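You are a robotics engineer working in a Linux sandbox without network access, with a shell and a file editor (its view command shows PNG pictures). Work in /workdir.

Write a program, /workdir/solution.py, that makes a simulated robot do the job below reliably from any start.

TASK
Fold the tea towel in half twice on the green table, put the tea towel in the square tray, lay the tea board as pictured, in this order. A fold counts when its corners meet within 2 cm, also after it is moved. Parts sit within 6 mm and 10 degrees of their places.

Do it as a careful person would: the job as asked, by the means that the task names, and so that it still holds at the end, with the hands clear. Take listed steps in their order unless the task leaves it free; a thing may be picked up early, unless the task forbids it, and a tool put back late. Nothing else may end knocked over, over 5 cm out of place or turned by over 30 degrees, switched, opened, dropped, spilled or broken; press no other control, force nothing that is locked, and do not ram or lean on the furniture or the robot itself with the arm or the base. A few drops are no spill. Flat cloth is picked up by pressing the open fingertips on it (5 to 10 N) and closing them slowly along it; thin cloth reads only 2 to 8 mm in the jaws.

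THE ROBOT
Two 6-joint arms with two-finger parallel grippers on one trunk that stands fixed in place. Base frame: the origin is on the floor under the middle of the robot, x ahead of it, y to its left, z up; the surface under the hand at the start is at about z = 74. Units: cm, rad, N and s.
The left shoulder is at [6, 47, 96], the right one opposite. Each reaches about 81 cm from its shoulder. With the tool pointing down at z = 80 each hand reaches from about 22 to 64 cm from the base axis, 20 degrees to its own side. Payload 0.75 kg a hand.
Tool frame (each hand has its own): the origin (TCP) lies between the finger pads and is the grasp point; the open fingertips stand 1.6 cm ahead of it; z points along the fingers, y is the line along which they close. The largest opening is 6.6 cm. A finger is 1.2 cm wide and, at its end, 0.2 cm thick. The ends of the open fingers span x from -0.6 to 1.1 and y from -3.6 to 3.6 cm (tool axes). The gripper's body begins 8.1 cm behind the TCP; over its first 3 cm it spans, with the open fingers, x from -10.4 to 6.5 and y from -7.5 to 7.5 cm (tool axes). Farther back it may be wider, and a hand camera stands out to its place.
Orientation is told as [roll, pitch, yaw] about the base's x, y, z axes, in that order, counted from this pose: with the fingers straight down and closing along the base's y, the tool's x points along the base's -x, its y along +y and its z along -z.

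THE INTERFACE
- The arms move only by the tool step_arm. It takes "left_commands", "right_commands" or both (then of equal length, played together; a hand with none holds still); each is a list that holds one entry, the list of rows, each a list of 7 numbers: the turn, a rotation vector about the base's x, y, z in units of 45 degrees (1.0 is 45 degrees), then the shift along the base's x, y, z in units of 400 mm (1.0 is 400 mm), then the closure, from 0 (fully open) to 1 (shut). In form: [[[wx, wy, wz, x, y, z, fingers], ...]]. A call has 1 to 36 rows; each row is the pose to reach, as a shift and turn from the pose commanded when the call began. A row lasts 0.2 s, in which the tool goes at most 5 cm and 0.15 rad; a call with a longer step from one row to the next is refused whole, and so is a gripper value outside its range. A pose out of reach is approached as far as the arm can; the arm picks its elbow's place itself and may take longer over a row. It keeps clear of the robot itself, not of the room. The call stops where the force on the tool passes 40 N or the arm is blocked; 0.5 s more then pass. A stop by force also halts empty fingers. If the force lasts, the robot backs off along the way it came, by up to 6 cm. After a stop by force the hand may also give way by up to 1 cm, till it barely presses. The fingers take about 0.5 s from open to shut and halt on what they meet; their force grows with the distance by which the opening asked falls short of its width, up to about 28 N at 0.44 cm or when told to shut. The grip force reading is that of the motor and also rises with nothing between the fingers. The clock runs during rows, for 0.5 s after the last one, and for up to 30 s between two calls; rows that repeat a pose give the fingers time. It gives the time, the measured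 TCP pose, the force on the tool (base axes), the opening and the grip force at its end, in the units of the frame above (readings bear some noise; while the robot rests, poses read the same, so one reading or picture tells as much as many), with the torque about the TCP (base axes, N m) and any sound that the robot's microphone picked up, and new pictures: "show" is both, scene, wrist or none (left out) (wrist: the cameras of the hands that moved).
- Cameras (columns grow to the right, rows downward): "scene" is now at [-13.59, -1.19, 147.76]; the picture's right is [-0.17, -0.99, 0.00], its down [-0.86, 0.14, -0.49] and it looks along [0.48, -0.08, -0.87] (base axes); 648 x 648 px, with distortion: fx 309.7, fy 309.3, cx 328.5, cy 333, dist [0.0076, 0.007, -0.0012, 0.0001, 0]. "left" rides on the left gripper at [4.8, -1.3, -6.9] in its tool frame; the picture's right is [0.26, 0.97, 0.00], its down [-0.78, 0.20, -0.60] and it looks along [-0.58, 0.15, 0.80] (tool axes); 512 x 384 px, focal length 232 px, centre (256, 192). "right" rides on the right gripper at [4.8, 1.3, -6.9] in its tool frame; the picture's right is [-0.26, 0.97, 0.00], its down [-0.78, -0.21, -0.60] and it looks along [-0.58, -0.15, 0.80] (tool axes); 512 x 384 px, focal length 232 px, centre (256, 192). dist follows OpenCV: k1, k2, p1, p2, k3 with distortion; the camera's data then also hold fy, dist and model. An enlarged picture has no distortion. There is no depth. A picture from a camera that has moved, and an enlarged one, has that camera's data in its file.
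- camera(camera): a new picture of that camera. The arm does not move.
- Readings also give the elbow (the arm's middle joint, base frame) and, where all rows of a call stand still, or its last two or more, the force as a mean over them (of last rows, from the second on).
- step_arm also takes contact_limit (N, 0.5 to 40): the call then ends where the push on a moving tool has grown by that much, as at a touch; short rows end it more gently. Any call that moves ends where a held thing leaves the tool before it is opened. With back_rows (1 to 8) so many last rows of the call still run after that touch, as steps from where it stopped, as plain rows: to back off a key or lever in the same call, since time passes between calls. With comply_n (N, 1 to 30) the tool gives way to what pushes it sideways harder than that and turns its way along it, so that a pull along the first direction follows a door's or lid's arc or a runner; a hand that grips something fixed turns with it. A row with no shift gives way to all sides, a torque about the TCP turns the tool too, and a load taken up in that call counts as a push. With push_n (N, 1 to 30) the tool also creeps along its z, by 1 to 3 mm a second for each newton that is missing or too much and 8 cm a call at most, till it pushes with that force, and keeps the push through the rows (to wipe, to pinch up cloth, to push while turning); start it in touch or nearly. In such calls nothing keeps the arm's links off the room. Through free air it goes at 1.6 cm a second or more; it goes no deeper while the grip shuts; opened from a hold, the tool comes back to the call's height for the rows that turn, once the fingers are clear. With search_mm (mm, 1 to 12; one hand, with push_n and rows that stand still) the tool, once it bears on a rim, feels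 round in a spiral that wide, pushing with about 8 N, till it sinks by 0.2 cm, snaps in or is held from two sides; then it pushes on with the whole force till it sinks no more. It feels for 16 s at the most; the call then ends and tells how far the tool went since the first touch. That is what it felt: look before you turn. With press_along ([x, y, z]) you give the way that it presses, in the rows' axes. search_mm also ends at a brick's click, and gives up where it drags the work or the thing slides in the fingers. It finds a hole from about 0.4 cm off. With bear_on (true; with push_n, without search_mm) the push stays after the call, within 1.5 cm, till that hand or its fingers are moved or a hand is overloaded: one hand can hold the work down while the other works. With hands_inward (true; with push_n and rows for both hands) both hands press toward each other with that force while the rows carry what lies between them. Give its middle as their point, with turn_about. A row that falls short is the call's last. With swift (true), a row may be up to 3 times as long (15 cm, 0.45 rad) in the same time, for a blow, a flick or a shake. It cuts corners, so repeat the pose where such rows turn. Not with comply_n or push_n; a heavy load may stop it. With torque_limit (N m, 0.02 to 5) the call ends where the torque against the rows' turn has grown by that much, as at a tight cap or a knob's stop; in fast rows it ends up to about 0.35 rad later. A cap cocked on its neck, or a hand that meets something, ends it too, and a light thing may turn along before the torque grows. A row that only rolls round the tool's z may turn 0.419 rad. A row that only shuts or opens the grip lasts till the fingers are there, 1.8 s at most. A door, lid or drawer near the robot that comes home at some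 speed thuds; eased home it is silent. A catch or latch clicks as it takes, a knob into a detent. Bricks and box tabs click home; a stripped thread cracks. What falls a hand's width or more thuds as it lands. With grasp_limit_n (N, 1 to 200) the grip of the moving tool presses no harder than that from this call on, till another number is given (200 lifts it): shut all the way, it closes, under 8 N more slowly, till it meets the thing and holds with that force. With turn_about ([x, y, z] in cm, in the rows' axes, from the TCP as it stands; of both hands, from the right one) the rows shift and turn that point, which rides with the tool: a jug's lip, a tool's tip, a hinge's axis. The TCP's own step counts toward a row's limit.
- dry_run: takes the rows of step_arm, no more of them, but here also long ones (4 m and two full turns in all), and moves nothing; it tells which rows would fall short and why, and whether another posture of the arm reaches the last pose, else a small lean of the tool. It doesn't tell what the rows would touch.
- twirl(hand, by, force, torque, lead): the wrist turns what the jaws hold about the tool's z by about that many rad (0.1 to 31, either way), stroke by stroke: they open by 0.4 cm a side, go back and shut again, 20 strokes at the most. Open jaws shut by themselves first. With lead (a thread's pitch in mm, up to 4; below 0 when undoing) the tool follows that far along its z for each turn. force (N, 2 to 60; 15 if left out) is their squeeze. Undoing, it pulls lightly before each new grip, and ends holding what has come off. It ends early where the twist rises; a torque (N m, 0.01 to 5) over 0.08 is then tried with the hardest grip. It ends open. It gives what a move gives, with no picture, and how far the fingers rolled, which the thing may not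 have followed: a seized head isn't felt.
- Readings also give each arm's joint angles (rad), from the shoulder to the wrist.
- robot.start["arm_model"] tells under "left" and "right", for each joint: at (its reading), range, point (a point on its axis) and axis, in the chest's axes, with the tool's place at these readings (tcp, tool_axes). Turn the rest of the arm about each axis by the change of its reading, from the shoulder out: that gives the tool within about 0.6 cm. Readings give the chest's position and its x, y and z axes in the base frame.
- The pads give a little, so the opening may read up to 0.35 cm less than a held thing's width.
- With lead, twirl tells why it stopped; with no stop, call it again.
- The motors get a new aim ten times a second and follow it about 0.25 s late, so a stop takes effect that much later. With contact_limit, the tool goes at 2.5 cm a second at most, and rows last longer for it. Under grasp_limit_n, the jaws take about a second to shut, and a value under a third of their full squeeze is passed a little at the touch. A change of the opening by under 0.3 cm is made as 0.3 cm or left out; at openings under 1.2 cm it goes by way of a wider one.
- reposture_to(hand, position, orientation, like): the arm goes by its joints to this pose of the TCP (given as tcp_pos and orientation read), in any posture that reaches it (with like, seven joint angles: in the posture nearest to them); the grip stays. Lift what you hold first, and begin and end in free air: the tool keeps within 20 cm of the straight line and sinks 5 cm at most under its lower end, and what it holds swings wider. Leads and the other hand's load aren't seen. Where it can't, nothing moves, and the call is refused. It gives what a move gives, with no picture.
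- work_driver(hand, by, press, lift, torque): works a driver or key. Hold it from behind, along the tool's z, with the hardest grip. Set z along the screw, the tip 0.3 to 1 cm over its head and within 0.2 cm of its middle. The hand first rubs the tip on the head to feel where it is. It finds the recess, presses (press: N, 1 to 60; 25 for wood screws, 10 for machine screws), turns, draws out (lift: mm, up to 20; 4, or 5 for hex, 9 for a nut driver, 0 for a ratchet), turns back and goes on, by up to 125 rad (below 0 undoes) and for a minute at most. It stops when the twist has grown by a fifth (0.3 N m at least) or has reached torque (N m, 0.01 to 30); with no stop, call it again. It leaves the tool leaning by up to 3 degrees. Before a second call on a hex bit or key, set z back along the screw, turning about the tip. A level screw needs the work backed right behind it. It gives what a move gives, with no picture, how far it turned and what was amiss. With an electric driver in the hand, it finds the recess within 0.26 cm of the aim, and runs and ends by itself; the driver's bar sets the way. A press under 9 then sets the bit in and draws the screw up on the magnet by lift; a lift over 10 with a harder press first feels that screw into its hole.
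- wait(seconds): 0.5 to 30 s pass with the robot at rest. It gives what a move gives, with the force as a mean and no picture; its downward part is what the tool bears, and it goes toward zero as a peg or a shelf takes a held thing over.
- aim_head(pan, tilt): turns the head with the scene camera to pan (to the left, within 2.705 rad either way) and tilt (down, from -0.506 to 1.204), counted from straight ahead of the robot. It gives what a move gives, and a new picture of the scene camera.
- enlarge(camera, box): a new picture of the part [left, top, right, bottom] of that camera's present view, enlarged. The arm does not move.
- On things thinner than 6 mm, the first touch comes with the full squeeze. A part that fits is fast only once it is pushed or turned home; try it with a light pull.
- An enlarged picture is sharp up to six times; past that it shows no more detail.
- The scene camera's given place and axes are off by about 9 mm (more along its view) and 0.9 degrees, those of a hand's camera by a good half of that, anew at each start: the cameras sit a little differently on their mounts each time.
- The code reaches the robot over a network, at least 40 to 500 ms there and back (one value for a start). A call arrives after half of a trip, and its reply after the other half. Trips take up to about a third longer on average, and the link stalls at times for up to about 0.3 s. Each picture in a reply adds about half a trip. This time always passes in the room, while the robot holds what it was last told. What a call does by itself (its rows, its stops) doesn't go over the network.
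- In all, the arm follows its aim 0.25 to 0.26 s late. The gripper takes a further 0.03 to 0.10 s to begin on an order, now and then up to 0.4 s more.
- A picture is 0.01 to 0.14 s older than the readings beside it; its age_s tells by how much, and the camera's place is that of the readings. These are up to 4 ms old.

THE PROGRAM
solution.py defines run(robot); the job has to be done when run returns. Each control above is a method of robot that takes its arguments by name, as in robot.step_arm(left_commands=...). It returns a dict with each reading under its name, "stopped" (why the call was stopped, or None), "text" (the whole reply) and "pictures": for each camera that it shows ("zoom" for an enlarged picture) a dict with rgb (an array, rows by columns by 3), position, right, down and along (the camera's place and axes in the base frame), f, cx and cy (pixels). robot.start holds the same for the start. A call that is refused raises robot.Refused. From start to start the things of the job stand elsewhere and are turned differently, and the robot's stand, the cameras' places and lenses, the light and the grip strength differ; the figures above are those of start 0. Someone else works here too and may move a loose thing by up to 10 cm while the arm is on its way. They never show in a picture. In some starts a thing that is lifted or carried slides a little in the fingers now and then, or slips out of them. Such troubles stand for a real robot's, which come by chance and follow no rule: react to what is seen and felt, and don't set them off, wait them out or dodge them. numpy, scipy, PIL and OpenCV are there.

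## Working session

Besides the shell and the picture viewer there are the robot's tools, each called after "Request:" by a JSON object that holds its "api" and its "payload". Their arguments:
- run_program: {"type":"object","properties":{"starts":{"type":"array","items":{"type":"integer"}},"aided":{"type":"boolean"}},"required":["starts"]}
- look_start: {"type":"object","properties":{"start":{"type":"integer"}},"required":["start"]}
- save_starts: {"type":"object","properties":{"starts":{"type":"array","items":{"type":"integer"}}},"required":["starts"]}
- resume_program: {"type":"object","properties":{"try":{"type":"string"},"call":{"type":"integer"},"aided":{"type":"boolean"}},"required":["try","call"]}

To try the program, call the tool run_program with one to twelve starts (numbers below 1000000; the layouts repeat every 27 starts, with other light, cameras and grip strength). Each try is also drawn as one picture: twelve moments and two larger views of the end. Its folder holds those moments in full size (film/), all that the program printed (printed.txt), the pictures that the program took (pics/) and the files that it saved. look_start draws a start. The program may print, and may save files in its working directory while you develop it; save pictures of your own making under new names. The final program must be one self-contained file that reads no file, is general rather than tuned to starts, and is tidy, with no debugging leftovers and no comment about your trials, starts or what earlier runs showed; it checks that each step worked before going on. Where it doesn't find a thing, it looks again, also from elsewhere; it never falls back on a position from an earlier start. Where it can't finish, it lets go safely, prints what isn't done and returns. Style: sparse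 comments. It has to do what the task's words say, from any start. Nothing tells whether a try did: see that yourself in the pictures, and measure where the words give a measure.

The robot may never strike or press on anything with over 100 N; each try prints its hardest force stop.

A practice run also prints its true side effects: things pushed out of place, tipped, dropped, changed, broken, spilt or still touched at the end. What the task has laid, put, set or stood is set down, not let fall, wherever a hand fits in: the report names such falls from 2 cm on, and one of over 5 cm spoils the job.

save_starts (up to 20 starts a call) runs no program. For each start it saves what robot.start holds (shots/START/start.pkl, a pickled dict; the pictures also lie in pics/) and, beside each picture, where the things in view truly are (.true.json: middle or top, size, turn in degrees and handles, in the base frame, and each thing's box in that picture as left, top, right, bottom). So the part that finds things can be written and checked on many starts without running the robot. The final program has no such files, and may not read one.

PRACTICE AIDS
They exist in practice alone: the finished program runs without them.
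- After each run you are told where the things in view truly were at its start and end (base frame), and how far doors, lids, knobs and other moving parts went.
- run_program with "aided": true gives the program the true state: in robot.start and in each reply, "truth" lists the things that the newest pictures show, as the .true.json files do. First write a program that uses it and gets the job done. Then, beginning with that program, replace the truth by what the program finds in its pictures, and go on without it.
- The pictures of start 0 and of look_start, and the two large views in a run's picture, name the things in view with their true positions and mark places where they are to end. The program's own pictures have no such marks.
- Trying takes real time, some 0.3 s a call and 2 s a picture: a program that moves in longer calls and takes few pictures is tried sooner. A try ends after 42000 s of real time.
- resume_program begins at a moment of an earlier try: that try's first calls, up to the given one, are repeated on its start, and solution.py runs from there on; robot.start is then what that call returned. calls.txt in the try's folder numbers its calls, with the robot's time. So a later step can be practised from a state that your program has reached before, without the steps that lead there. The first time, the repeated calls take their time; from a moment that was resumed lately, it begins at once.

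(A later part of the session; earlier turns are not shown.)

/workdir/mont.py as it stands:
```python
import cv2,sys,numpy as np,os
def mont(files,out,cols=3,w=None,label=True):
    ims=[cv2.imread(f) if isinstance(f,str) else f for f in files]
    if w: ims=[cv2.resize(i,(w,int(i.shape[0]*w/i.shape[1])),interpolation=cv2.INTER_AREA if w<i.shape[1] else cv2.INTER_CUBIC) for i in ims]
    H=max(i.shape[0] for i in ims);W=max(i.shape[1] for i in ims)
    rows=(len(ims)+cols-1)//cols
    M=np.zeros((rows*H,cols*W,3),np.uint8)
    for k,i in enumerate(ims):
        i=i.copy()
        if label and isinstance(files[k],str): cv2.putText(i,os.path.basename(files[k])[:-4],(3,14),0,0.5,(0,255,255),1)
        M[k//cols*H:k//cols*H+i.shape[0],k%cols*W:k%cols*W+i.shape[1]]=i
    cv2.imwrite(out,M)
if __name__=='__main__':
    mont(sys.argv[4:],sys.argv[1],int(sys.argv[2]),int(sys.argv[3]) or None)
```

```bash
cd /workdir && sed -n 400,745p src/h_folder.py; cat exp/e15.py
```

```text
        for first, second in permutations(range(4), 2):
            slack = TOWEL - min(norm(ends[first] - ends[second]), norm(cloth.corners[first] - cloth.corners[second]) + 0.2)
            outward, side = unit(points[first] - points[second]), frozenset((first, second))
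            if (first - second) % 2 == 0 or not 1.25 + 0.25 * bool(cloth.ears) < slack < tried.get(side, np.inf) - 0.3:
                continue
            for cost, grips in islice(together(touches[first]["left"], touches[second]["right"], 4.0), int(outward[1] > -0.5)):
                shifts = {hand: sense * (slack / 2 + 1.3) * outward for hand, sense in SIDE.items()}
                plans.append((0.3 * cost - slack, side, slack, grips, shifts))
            for hand in HANDS if slack > 1.5 else ():
                for cost, grip in touches[first][hand][:1]:
                    plans.append((6 + 0.3 * cost - 0.5 * (outward @ AHEAD), side, slack, {hand: grip}, {hand: min(slack + 1, 6) * outward}))
        for _, side, slack, grips, shifts in sorted(plans, key=lambda plan: plan[0]):
            if self.effort([{hand: replace(grip, xy=grip.xy + 0.6 * shifts[hand]).pose() for hand, grip in grips.items()}], 0.8) < np.inf:
                tried[side] = slack
                self.slide(grips, shifts)
                return True
        return False

    def rub(self, cloth, ear):
        """Roll out a corner that is turned over on top, while the other hand holds the towel down."""
        corner = cloth.corners[ear]
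        outward, lack = unit(corner - cloth.middle), norm(cloth.outline - corner).min()
        shift = (2 * lack + 1) * outward
        plans = []
        for hand, turned in product(HANDS, (0.0, -0.3, 0.3)):
            start, pin = corner - (2 * lack - 0.3) * outward, corner - 25 * heading(angle_of(outward) + turned)
            ways = {hand: [(cost + self.effort([{hand: replace(grip, xy=start + 0.7 * shift).pose()}], 0.8), grip)
                           for cost, grip in self.touches(hand, start)[:25]], other(hand): self.touches(other(hand), pin)[:12]}
            plans += [(cost + 3 * abs(turned), hand, grips) for cost, grips in islice(together(**ways, gap=4.0), 1) if cost < np.inf]
        for _, hand, grips in sorted(plans, key=lambda plan: plan[0])[:1]:
            self.slide(grips, {hand: shift, other(hand): np.zeros(2)})
        return bool(plans)

    def cure(self, cloth, tried):
        """Do something against the flaws of the open towel; tells whether anything was left to try."""
        if self.smooth(cloth, tried):
            return True
        for ear in cloth.ears:
            if ear not in tried and "comb" not in tried:
                tried[ear] = 0
                if self.rub(cloth, ear):
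                    return True
        if "comb" in tried or not self.comb(cloth):
            return False
        tried.clear()
        tried["comb"] = 0
        return True

    def drag(self, points, shifts):
        """Slide the whole towel by a point for each hand; tells whether the hands reach that."""
        def reachable(hand, point, way):
            ways = [(cost + self.effort([{hand: replace(grip, xy=point + shift).pose()} for shift in way], 0.8), grip)
                    for cost, grip in self.touches(hand, point)[:25]]
            return [way for way in ways if way[0] < np.inf]

        for _, grips in islice(together(*map(reachable, HANDS, points, shifts)), 1):
            self.slide(grips, dict(zip(HANDS, shifts)))
            return True
        return False

    def swivel(self, cloth, sense):
        """Give the towel a quarter turn on the spot."""
        for share in (0.72, 0.6, 0.5):
            arms = share * (cloth.corners[[3, 1] if sense > 0 else [0, 2]] - cloth.middle)
            angles = angle_of(arms)[:, None] + sense * np.linspace(0, np.pi / 2, 6)[1:]
            if self.drag(cloth.middle + arms, norm(arms)[:, None, None] * heading(angles) - arms[:, None]):
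                return True
        return False

    def comb(self, cloth):
        """Slide a hem out over the table's edge and back: the edge turns out a corner that is tucked under."""
        if not cloth.ears or min(cloth.ears) > 1 and not self.swivel(cloth, 1 if 3 in cloth.ears else -1):
            return False
        if min(cloth.ears) > 1:
            cloth = self.prepare()
        near, far = cloth.corners[:2], cloth.corners[:1:-1]
        way = min(max(x + 3.8 - self.scene.front_edge(y) for x, y in near[[k for k in cloth.ears if k < 2] or [0, 1]]), 16)
        sides = [blend(near, near[::-1], 0.15), blend(far, far[::-1], 0.15)]
        if any(self.drag(blend(*sides, part), [[-way * AHEAD]] * 2) for part in (0.25, 0.35, 0.45)):
            cloth = self.prepare()
            far = cloth.outline[[np.argmax(cloth.outline @ [1, side]) for side in (1, -1)]]
            self.drag(far + 5 * unit(cloth.middle - far), [[(self.place[0] + 9.7 - far[:, 0].mean() + 3.5) * AHEAD]] * 2)
        return True

    def lies_flat(self, cloth, leniency):
        if cloth.area < 0.9 * TOWEL ** 2 or cloth.ears and leniency < 2:
            return False
        _, stray, lack = cloth.flaws(TOWEL, TOWEL)
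        slack = TOWEL - sum(norm(points - np.roll(points, 1, 0)) for points in (cloth.ends, cloth.corners)) / 2
        return slack.max() < 1.3 * leniency and stray < 1.2 * leniency and lack < 1.3 * leniency

    def retrieve(self, cloth):
        """Take the towel back out of the tray."""
        floor = TRAY_FLOOR
        ways = [way for part in (0.0, 0.25) for point in blend(cloth.middle, cloth.corners, part)
                for way in self.grips_at("left", point, bearing("left", point), (0.0, -0.6, 0.6), floor=floor)[:1]]
        if not ways:
            raise Trouble("the towel is out of reach")
        grip = min(ways, key=lambda way: way[0])[1]
        if self.pinch({"left": grip}, 3.6):
            self.lift([{"left": grip.pose(3)}, {"left": holding("left", grip.xy, 30, grip.yaw, grip.lean)}])
        self.put_down()

    def spread(self):
        cloth = self.prepare()
        for _ in range(3):
            if within(self.scene.tray, TRAY_SIZE, cloth.middle):
                self.retrieve(cloth)
                cloth = self.prepare()
        if cloth.area < 0.6 * TOWEL ** 2 and self.fetch(cloth):
            cloth = self.prepare()
        for attempt in range(10):
            tried = {}
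            for _ in range(7):
                if self.lies_flat(cloth, 1 + 0.1 * attempt) or not cloth.is_open or not self.cure(cloth, tried):
                    break
                cloth = self.prepare()
            if self.lies_flat(cloth, 1.35 + 0.1 * attempt):
                return cloth
            plan = self.plan_spreading(cloth, bool(cloth.ears) and "comb" in tried, 8.0 * np.clip(attempt - 1, 0, 2))
            if plan:
                self.spread_by_two(cloth, *plan)
            else:
                self.spread_by_one(cloth, attempt)
            cloth = self.prepare()
        raise Trouble("the towel could not be spread")

    # ------------------------------------------------------------ folding

    def halving(self, grips, span, strip, far, bow, tilt):
        """Lift the towel by its middle line, turn that till one hand is ahead and lay both halves down to its left."""
        near = other(far)
        centre, chord = (grips[near].xy + grips[far].xy) / 2, grips[far].xy - grips[near].xy

        def step(xy, height, part, back=0.0):
            yaw = blend(angle_of(chord), 0.0, part)
            return {hand: holding(hand, xy + SIDE[hand] * SIDE[far] * span / 2 * heading(yaw), height, yaw,
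                                  blend(grips[hand].lean, bow * (hand == near) * heading(yaw), part) + [0, back])
                    for hand in HANDS}

        start = strip + [0, 14.5]
        lift = [step(centre, height, 0) for height in (3, 10, 16.5)]
        lift += [step(blend(centre, start, part), 16.5, part) for part in (*np.linspace(0.1, 1, 10), 1, 1)]
        stroke = ((13, 14.5, 0), (3.5, 10.2, 0.2), (-1, 6.4, 0.6), (-5, 3, 1), (-6.1, 1.0, 1))
        return lift, [step(strip + [0, y], height, 1, share * tilt) for y, height, share in stroke]

    def plan_halving(self, cloth, far):
        middles, across = cloth.middle_line()
        ways = {hand: self.grips_at(hand, middle + 1.9 * SIDE[hand] * across + (0.25 - 0.15 * SIDE[far]) * left_of(across),
                                    angle_of(-SIDE[far] * across)) for hand, middle in zip(HANDS, middles)}
        plans = [(np.inf,) * 3]
        for cost, grips in islice(together(**ways), 1):
            for ahead, aside in product((0, 2), np.arange(-8, 12.1, 2)):
                strip = self.home + [ahead, aside]
                later = np.mean([min(self.plan_ridge(strip + [[0, 7 + miss], [0, -7 + miss]], np.array([0, -1.0]))[0], 20)
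                                 for miss in (-1, 1.5)])
                later += self.crowding(strip + [0, 3], (TOWEL, 20)) + 0.05 * abs(aside) + 0.2 * ahead
                for bow, tilt in product((0.4, 0.15), (0.6, 0.2)):
                    lift, lay = self.halving(grips, TOWEL - 3.5, strip, far, bow, tilt)
                    upright = sum(0.6 - min(axes[1, 2], 0.6) for _, axes in lay[-1].values())
                    plans.append((cost + self.effort(lift + lay, 3.0) + later - bow + 1.5 * upright, grips, (strip, far, bow, tilt)))
        return min(plans, key=lambda plan: plan[0])

    def fold_once(self, cloth):
        cost, grips, way = self.plan_halving(cloth, "right")
        if cost > 16:
            cost, grips, way = min((cost, grips, way), self.plan_halving(cloth, "left"), key=lambda plan: plan[0])
        if cost < np.inf and self.pinch(grips, 3.6):
            lift, lay = self.halving(grips, self.span() + 0.6, *way)
            if self.lift(lift) and self.follow(lay, speed=1.8):
                self.release(HANDS, 3.0, np.array([0, -1.3]))
                return True
        self.put_down()
        return False

    def quartering(self, grips, span, crease):
        """Lift the halved towel by its middle line and draw it out toward a crease, both halves trailing."""
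        centre, yaw = (grips["left"].xy + grips["right"].xy) / 2, grips["left"].yaw

        def step(xy, height, part=0.0, yaw=-np.pi / 2):
            return {hand: Grip(xy - side * span / 2 * heading(yaw), yaw + np.pi * (side < 0), grips[hand].pitch,
                               roll=-side * blend(V["roll"], V["landing"], part)).pose(height) for hand, side in SIDE.items()}

        start, top = crease - 20.5 * AHEAD, 16.5
        lift = [poses(grips, 3)] + [step(blend(centre, [centre[0], start[1]], part), share * top, yaw=yaw) for share, part in ((0.6, 0.1), (1, 0.4))]
        lift += [step(start, top)] * 3
        stroke = ((-19, 14, 0), (-13, 10.8, 0.3), (-8.5, 8.0, 0.7), (-4, 4.8, 1.0), (-1.4, 2.2, 1.0), (0, 0.6, 1.0))
        return lift, [step(crease + ahead * AHEAD, height, part) for ahead, height, part in stroke]

    @staticmethod
    def scooping(ridge, depth, roll, width):
        """The hands rolled over their far fingers, which lie in line with a ridge some way inside its ends."""
        ahead, grips = left_of(heading(ridge["left"].yaw)), {}
        for hand, side in SIDE.items():
            grip = replace(ridge[hand], roll=-side * roll)
            tip = at(grip.xy + (depth - RIDGE_INSET) * heading(grip.yaw) - V["off"] * ahead, TABLE - 0.3 * np.sin(roll))
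            middle = tip + grip.pose()[1] @ (PAD - [0, side * width / 2, TIP])
            grips[hand] = replace(grip, xy=middle[:2], floor=middle[2])
        return grips

    def plan_ridge(self, middles, across):
        """The cost and the grips of the second fold."""
        plans = []
        for more in (0.0, 0.1, 0.2):
            grips = {hand: Grip(middle + side * RIDGE_INSET * across - V["bias"] * AHEAD, angle_of(side * across),
                                V["pitch"] - more if side > 0 else V["pitch"] - 0.1 + more) for (hand, side), middle in zip(SIDE.items(), middles)}
            steps = [poses(grips), *(poses(self.scooping(grips, depth, V["roll"], V["wide"])) for depth in (-1.5, V["depth"]))]
            plans.append((self.effort(steps[:1], JAW, 1.0) + self.effort(steps[1:], V["wide"]) + 10 * more, grips))
            if plans[-1][0] < 3:
                break
        return min(plans, key=lambda plan: plan[0])

    def fold_again(self, cloth):
        """Raise a ridge in both layers, take it at both ends and fold along it."""
        middles, across = cloth.middle_line()
        taking, grips = self.plan_ridge(middles, across)
        plans = []
        for ahead in (-2.0, -0.5, 1.0, 3.0):
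            for aside in np.arange(-6, 13, 3):
                crease = self.place + [ahead, aside]
                later = min(self.plan_drawing(crease - 6 * AHEAD, AHEAD, hasty=True)[0], 20)
                held = self.scooping(grips, V["depth"], V["roll"], 0.0)
                lift, lay = self.quartering(held, norm(held["left"].xy - held["right"].xy) + 0.6, crease)
                later += self.crowding(crease - 7 * AHEAD, (16, 15)) + 0.1 * abs(ahead - 1.0)
                plans.append((self.effort(lift + lay + [self.withdrawn(lay[-1])], 1.3) + later, crease))
        cost, crease = min(plans, key=lambda plan: plan[0])
        grips = taking + cost < np.inf and self.take_ridge(grips)
        if grips:
            lift, lay = self.quartering(grips, (self.tips("right") - self.tips("left"))[:2] @ across + V["taut"], crease)
            if self.lift(lift) and self.follow(lay, speed=1.8):
                self.fin = (self.tips("left") + self.tips("right"))[:2] / 2 + 1.5 * AHEAD
                self.withdraw()
                return True
        self.put_down()
        return False

    def take_ridge(self, grips):
        """Gather a ridge, put a finger into each of its ends and close on its near flank, where the layers lie flat."""
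        rig = self.rig
        ridge = self.gather(grips, JAW, V["narrow"])
        if not ridge:
            return None
        ahead = left_of(heading(ridge["left"].yaw))
        ridge = {hand: replace(grip, xy=grip.xy + ((self.tips(hand)[:2] - grip.xy) @ ahead) * ahead) for hand, grip in ridge.items()}
        self.follow([poses(ridge, 3.5)], rows=3)
        outside, inside = (self.scooping(ridge, depth, V["roll"], V["wide"]) for depth in (-1.5, V["depth"]))
        self.hover(outside, V["wide"])
        if not self.press_true(outside, 3.0):
            return None
        rig.move({hand: [(at(grip.pose()[0], rig.position(hand)[2]), None, None)] for hand, grip in inside.items()},
                 rows=6, push_n=2.0, **PRESSING)
        self.follow([poses(inside, 0.3)], rows=2)
        held = self.scooping(ridge, V["depth"], V["roll"], 0.0)
        rig.move({hand: [(*grip.pose(0.4), 0.0)] for hand, grip in held.items()}, rows=8, grasp_limit_n=200)
        return held

    @staticmethod
    def withdrawn(step):
        return {hand: (position + [0, 4.0 * SIDE[hand], 1.5], axes) for hand, (position, axes) in step.items()}

    def withdraw(self):
        """Draw the fingers out of the ends of the crease."""
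        self.rig.move({hand: [(None, None, 1.3)] for hand in HANDS}, rows=2)
        self.follow([self.withdrawn({hand: self.rig.pose(hand) for hand in HANDS})], rows=5)
        self.leave(HANDS)

    def square_up(self, cloth):
        """Stretch the diagonal that makes the halves come to lie evenly on each other."""
        pair = cloth.ends[[3, 1]]
        outward, slack = unit(pair[0] - pair[1]), TOWEL * np.sqrt(2) - norm(pair[0] - pair[1])
        if norm(pair[0] - pair[1]) > norm(cloth.ends[0] - cloth.ends[2]) + 0.6:
            return False
        both = np.array([outward, -outward])
        return any(self.drag(pair - inset * both, (slack / 2 + 1.0) * both[:, None]) for inset in (3, 5, 7))

    # ------------------------------------------------------------ into the tray

    def drawing(self, grip, outward, onward, swing):
        """Draw the folded towel by its crease, like a trailer, over the tray's rim till it lies along onward.

        Gives the poses, the patch of table that the towel sweeps, and how sharply it turns.
        """
        first, last = grip.xy - TRAIL * outward, self.scene.tray[:2] + (5.0 - TRAIL) * onward
        t, reach = np.linspace(0, 1, 18)[:, None], swing * norm(last - first)
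        axle = ((1 - t) ** 2 * ((1 + 2 * t) * first + 3 * t * reach * outward)
                + t ** 2 * ((3 - 2 * t) * last - 1.2 * (1 - t) * norm(last - first) * onward))
        facing = np.vstack([outward, unit(np.gradient(axle, axis=0))[1:-1], onward])
        way = axle + TRAIL * facing
        to_go = np.cumsum(norm(np.diff(way, axis=0, append=way[-1:]))[::-1])[::-1]
        heights = np.interp(to_go, [0, 2.5, 10, 22, 29], [1.3, 2.5, 5.8, 6.0, 2.5])
        tilts = np.interp(to_go, [0, 4, 0.6 * to_go[0], to_go[0]], [0.1, 0.4, 0.4, 0.0])
        turns = np.unwrap(wrap(angle_of(facing) - angle_of(outward)))
        pitches = np.linspace(grip.pitch, min(grip.pitch, 0.1 if V["along"] else 0.6), len(way))
        steps = [{"left": holding("left", xy, height, yaw, pitch * heading(yaw) + tilt * along)}
                 for xy, along, yaw, height, pitch, tilt in zip(way, facing, grip.yaw + turns, heights, pitches, tilts)]
        swept = np.zeros(MAP.shape, np.uint8)
        for middle, along in zip(way - 5.3 * facing, facing):
            fill_hull(swept, np.stack(MAP.index(on_board(np.append(middle, angle_of(along)), 17 * SQUARE))[::-1], 1))
        return steps, swept > 0, np.abs(np.diff(turns)).sum()

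    def plan_drawing(self, middle, outward, hasty=False):
        """The best way into the tray for the folded towel: its cost, the grip, the poses, the patch swept, the last heading."""
        scene = self.scene
        things = [MAP.index(thing.foot) + (thing.kind.span,) for thing in scene.loose]
        plans = [(np.inf,) * 5]
        ways = [(cost + 1.5 * aside, grip) for aside in (0, 1.5, 3)
                for cost, grip in (self.grips_at("left", middle + 5.0 * outward + aside * left_of(outward), angle_of(outward), pitches=PITCHES[:6]) if V["along"] else
                                   self.grips_at("left", middle + TAKE * outward + aside * left_of(outward),
                                                 angle_of(-left_of(outward)), pitches=CARRY_PITCHES, tilt=-0.05))]
        for cost, grip in sorted(ways, key=lambda way: way[0])[:1 if hasty else 3]:
            for askew in (0.0, 0.25, 0.7) if hasty else (-0.3, -0.15, 0.0, 0.2, 0.35, 0.7, 1.25, 1.55):
                for swing in (0.3,) if hasty else (0.15, 0.3, 0.45):
                    onward = heading(np.pi / 2 + wrap(4 * scene.tray[2]) / 4 - askew)
                    steps, swept, turning = self.drawing(grip, outward, onward, swing)
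                    gap = MAP.distance_to(swept)
                    hindrance = 2 * sum(gap[row, column] < span for row, column, span in things)
                    hindrance += 0.5 * np.sum(swept & (scene.clutter > TABLE + 1)) + 0.02 * np.sum(swept & ~scene.ground)
                    fit = 1.5 * np.sin(2 * askew) ** 4 + 0.8 * turning + 2 * abs(swing - 0.3)
                    plans.append((cost + self.effort(steps, 1.0) + hindrance + fit, grip, steps, swept, onward))
        return min(plans, key=lambda plan: plan[0])

    def to_tray(self, cloth):
        """Pinch the middle of the crease and draw the towel into the tray."""
        rig = self.rig
        for cleared in (False, True):
            near_left, near_right, far_right, far_left = cloth.corners
            outward = left_of(unit(near_right - near_left))
            middle = cloth.corners.mean(0)
            middle += (((near_left + near_right) / 2 - middle) @ outward + 7.2) * outward
            cost, grip, steps, swept, onward = self.plan_drawing(middle, outward)
            if cost == np.inf:
                raise Trouble("there is no way to the tray")
            if cleared or not self.porter.standing_in(swept):
                break
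            cloth = self.prepare(swept)
        if V["along"]:
            taken = self.pinch({"left": grip}, V["take"], 0.15)
        else:
            self.gather({"left": grip}, 5.0, 2.4)
            rig.move({"left": [(None, None, 0.0)]}, rows=8, push_n=1.0, grasp_limit_n=3, **PRESSING)
            taken = self.holds("left")
        if taken and self.lift(steps):
            self.release(["left"], 2.8, (1 - V["along"]) * 1.4 * onward)
            return True
        self.put_down()
        return False
import os
def rel(rig,out=-AHEAD,order=None):
    c=towel_truth(rig); d=c[:,:2]-c[:,:2].mean(0)
    return ' '.join(f'{n}({d[k]@out:.1f},{d[k]@left_of(out):.1f},z{c[k,2]-TABLE:.1f})' for n,k in zip('TABU',order))+' top %.1f'%(rig.robot.truth['tea towel']['top_z']-TABLE)
def layers(c0,far):
    d=c0[:,:2]-c0[:,:2].mean(0); s=1 if far=='right' else -1
    return [int(np.argmax(d@(s*np.array(w)))) for w in ([1,1],[-1,1],[-1,-1],[1,-1])]
def strip_rel(rig,o):
    c=towel_truth(rig); return f'near T-A {np.round(c[o[0]]-c[o[1]],1)} far U-B {np.round(c[o[3]]-c[o[2]],1)} top %.1f'%(rig.robot.truth['tea towel']['top_z']-TABLE)
def wrist_snap(F,xy,floor,tag):
    rig=F.rig; p=holding('left',xy,floor-TABLE+10,bearing('left',xy))
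    rig.move({'left':[(p[0]+5*UP,p[1],JAW),(*p,None)]}); snap(rig,xy,tag,7,floor,'left'); rig.park()
def say2(*a): print(*a); log('>>>',*a)
class Enough(Exception): pass
def instrument(robot,rig,scene,F,limit,wrists=True):
    prep=F.prepare; S=dict(k=0)
    def prepare(area=False):
        cl=prep(area); S['k']+=1; save_state(rig,scene,f"st{robot.n+1:03d}",place=F.place,fin=F.fin)
        try: log('   area %.2f'%(cl.area/TOWEL**2),'ears',cl.ears)
        except Exception as e: log('   ',e)
        return cl
    F.prepare=prepare
    def hook(name,f):
        g=getattr(F,name); setattr(F,name,lambda *a,**k:f(g,*a,**k))
    def drawing(g,m,o,hasty=False):
        r=g(m,o,hasty)
        if not hasty: S['on']=r[4]; log('   drawing',r[0],r[1],r[4])
        return r
    hook('plan_drawing',drawing)
    def halving(g,c,far): r=g(c,far); S.setdefault('fars',{})[far]=r[0]; S['far']=min(S['fars'],key=S['fars'].get); log('   halving',far,r[0],r[2]); return r
    hook('plan_halving',halving)
    def slide(g,gr,s): log('   slide',[(h,x.xy,round(x.pitch,2),np.atleast_2d(s[h])[-1]) for h,x in gr.items()]); return g(gr,s)
    hook('slide',slide)
    def passes(g,*a):
        if robot.t>limit: raise Enough()
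        return g(*a)
    hook('plan_spreading',passes)
    def shot(tag,wrist=False,hands=HANDS):
        m=np.mean([F.tips(h) for h in hands],0); snap(rig,m[:2],tag,15,max(TABLE,m[2]-6)); log('      tips',[(h,F.tips(h)-[0,0,TABLE]) for h in hands])
        if 'o' in S: log('      ',strip_rel(rig,S['o']) if S['phase']==1 else rel(rig,-AHEAD if S['phase']==2 else S.get('out',-AHEAD),S['o']))
        if wrist:
            c=towel_truth(rig)[S['o']]; log(f'      abs TU {(c[0,0]+c[3,0])/2:.2f} {c[3,0]-c[0,0]:.1f} AB {(c[1,0]+c[2,0])/2:.2f} {c[2,0]-c[1,0]:.1f}')
            for h in hands if wrists else ():
                p=F.tips(h); snap(rig,p[:2],tag+h[0].upper(),6.5,p[2]+1.0,h)
    S['shot']=shot
    def phase(n):
        def f(g,*a,**k):
            S['phase']=n
            if n==1: S['c0']=towel_truth(rig); S.pop('o',None); S['fars']={}
            try: return g(*a,**k)
            finally: S['phase']=0
        return f
    S['phase']=0; hook('fold_once',phase(1)); hook('fold_again',phase(2)); hook('to_tray',phase(3))
    def after(tag,cond=lambda *a,**k:True):
        def f(g,*a,**k):
            r=g(*a,**k)
            if S['phase']==1 and 'far' in S: S['o']=layers(S['c0'],S['far'])
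            if S['phase']==2 and cond(*a,**k): shot(tag,True)
            return r
        return f
    hook('gather',after('gath')); hook('take_ridge',after('took')); hook('lift',after('hang',lambda s:len(s)>3)); hook('follow',after('land',lambda s,**k:k.get('speed')==1.8))
    hook('follow',after('in',lambda s,**k:k.get('rows')==2 and S.pop('slid',0)))
    def lifting(g,steps):
        if S['phase']!=3: return g(steps)
        S['out']=-AHEAD; shot('tgrip',True,['left']); r=g(steps); S['out']=-S['on']; shot('tland',True,['left']); return r
    hook('lift',lifting)
    mv=rig.move
    def move(goals,**k):
        if k.get('push_n')==2.0: S['slid']=1
        return mv(goals,**k)
    rig.move=move
    def pressed(g,grips,push):
        r=g(grips,push)
        if S['phase']>=2: log('      press',[(h,x.xy,round(x.pitch,2),F.tips(h)-at(x.xy,x.floor)) for h,x in grips.items()])
        return r
    hook('press',pressed)
    return S
def cycle(robot,rig,scene,F,S,cl=None):
    if cl is None: k=S['k']; cl=F.spread(); say2('flat after',S['k']-k-1,'t',robot.t,mism(rig))
    if V.get('square',1) and F.square_up(cl): cl=F.prepare(); log('squared',mism(rig))
    c0=towel_truth(rig)
    if not F.fold_once(cl): return say2('fold1 failed')
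    o=S['o']=layers(c0,S['far']); log('LAYERS',o); cl=F.prepare(); say2('fold1',S['far'],strip_rel(rig,o))
    if mism(rig)[1]>4.5: return
    second(robot,rig,scene,F,S,cl)
def second(robot,rig,scene,F,S,cl):
    o=S['o']
    if not F.fold_again(cl): return say2('fold2 failed')
    cl=F.prepare(); say2('fold2',V['name'],mism(rig)[-1],rel(rig,-AHEAD,o))
    if mism(rig)[-1]>3.5 or V.get('stop'): return
    third(robot,rig,scene,F,S,cl)
def third(robot,rig,scene,F,S,cl):
    o=S['o']
    if not F.to_tray(cl): return say2('tray failed')
    out=-S['on']; F.prepare(); say2('tray',mism(rig)[-1],rel(rig,out,o))
    c=towel_truth(rig); wrist_snap(F,(c[:,:2].mean(0)+scene.tray[:2])/2,TRAY_FLOOR,'w')
def start_number(): return int(os.getcwd().split('start')[-1].split('/')[0].split('_')[0]) if 'start' in os.getcwd() else 0
```

```bash
cd /workdir && ls runs/075_start30 | head -60; python3 mont.py pics/a.png 4 420 $(for s in 30 84 41; do ls runs/075_start$s/s*_took.png runs/075_start$s/s*_land.png runs/075_start$s/s*_tgrip.png runs/075_start$s/s*_tland.png | sort -t s -k4; done)
```

```text
calib.pkl
calls.txt
film
film.png
log.txt
pics
printed.txt
s090.pkl
s090.png
s103.pkl
s103.png
s133.pkl
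s133.png
s156.pkl
s156.png
s169.pkl
s169.png
s182.pkl
s182.png
s195.pkl
s195.png
s212.pkl
s212.png
s219_gath.pkl
s219_gath.png
s220_gathL.pkl
s220_gathL.png
s221_gathR.pkl
s221_gathR.png
s233_in.pkl
s233_in.png
s234_inL.pkl
s234_inL.png
s235_inR.pkl
s235_inR.png
s237_took.pkl
s237_took.png
s238_tookL.pkl
s238_tookL.png
s239_tookR.pkl
s239_tookR.png
s242_hang.pkl
s242_hang.png
s243_hangL.pkl
s243_hangL.png
s244_hangR.pkl
s244_hangR.png
s246_land.pkl
s246_land.png
s247_landL.pkl
s247_landL.png
s248_landR.pkl
s248_landR.png
s257.pkl
s257.png
s264_tgrip.pkl
s264_tgrip.png
s265_tgripL.pkl
s265_tgripL.png
s268_tland.pkl
```

View /workdir/pics/a.png

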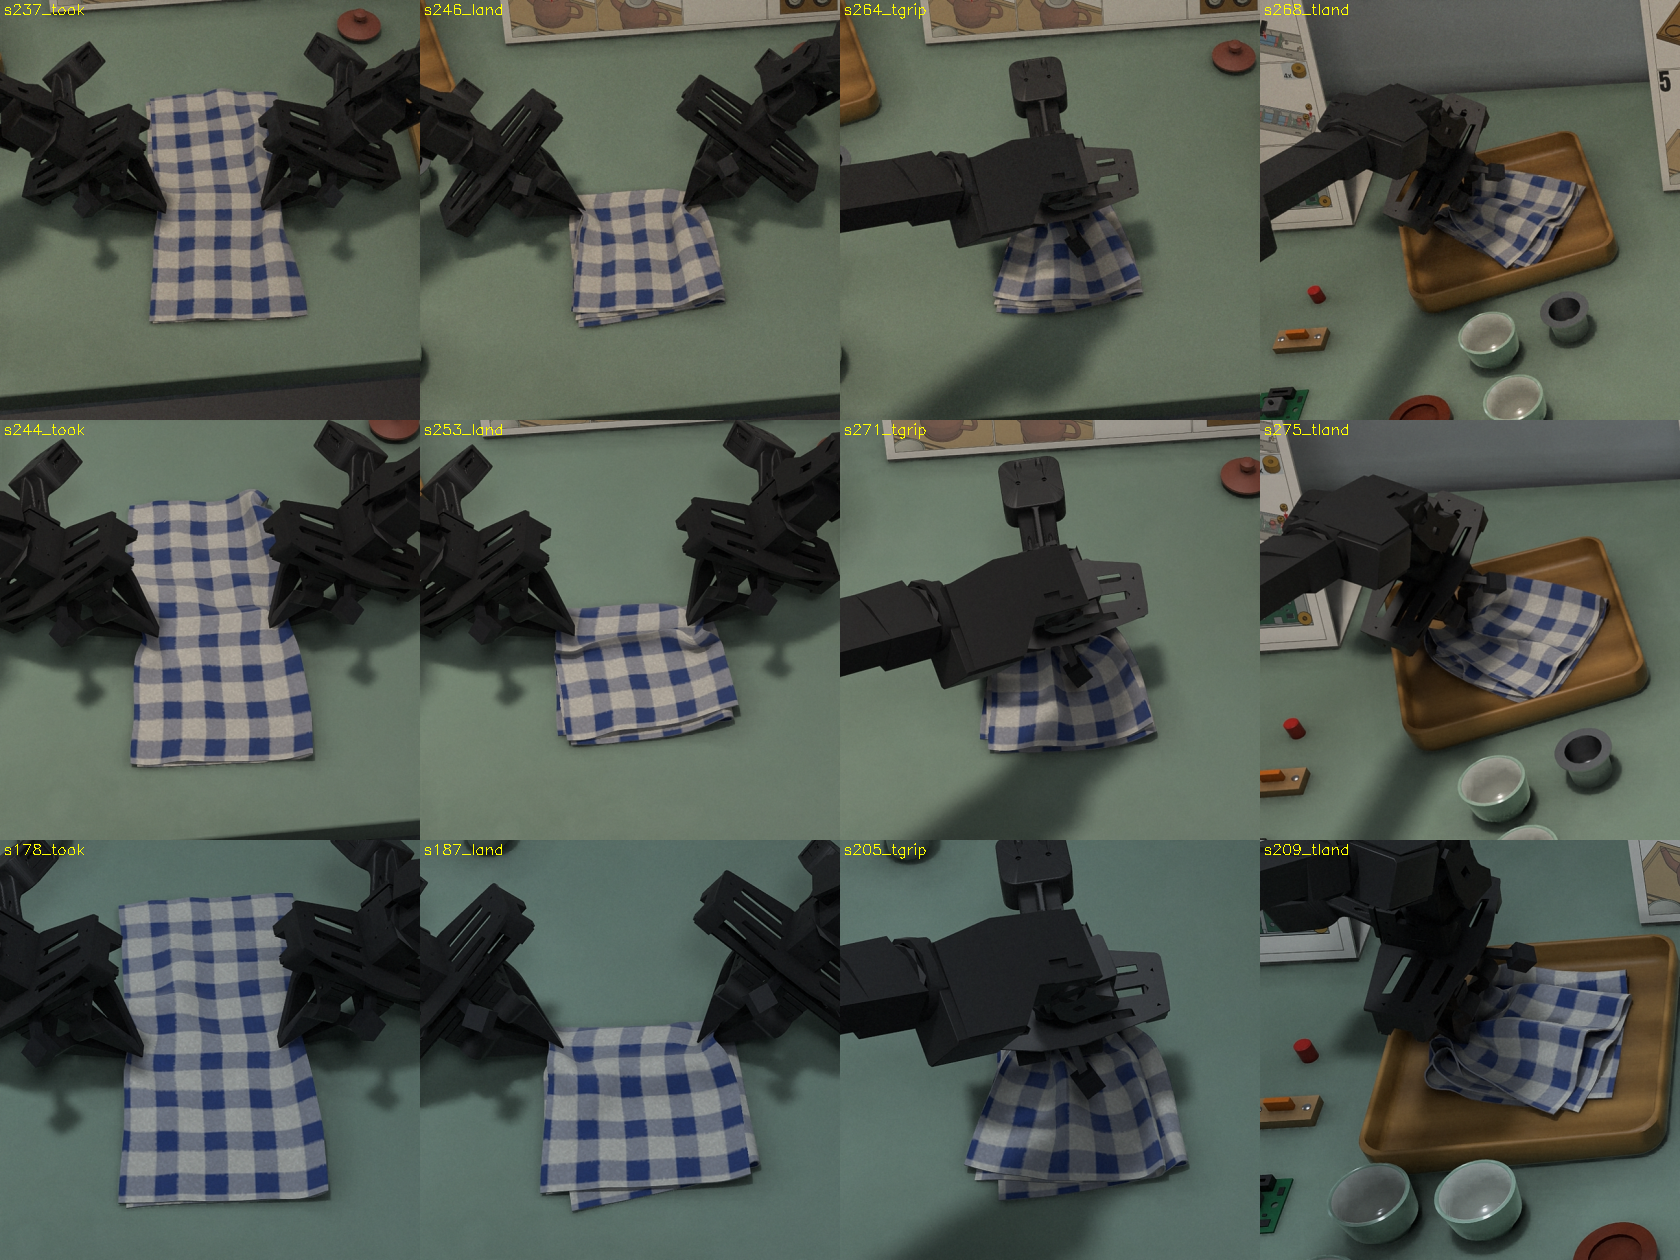

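```bash
cd /workdir && cat wm.py; python3 wm.py runs/075_start41 gathL inL tookL hangL landL gathR inR tookR && cp pics/a.png pics/b.png && python3 wm.py runs/075_start30 gathL inL tookL hangL landL gathR inR tookR
```

```text
# wm.py DIR tags... : wrist views turned upright and brightened
import sys,glob,cv2,numpy as np
d=sys.argv[1]; ims=[]
for t in sys.argv[2:]:
    f=sorted(glob.glob(f'{d}/s*_{t}.png'))
    if not f: ims.append(np.zeros((480,640,3),np.uint8)); continue
    im=cv2.imread(f[0])[::-1,::-1]; h,w=im.shape[:2]
    im=cv2.resize(im[h//6:5*h//6,w//6:5*w//6],(640,480),interpolation=cv2.INTER_CUBIC); im=np.uint8(255*(im/255)**.5)
    cv2.putText(im,t,(5,20),0,.7,(0,255,255),2); ims.append(im)
while len(ims)%3: ims.append(ims[0]*0)
cv2.imwrite('pics/a.png',np.vstack([np.hstack(ims[k:k+3]) for k in range(0,len(ims),3)]))
```

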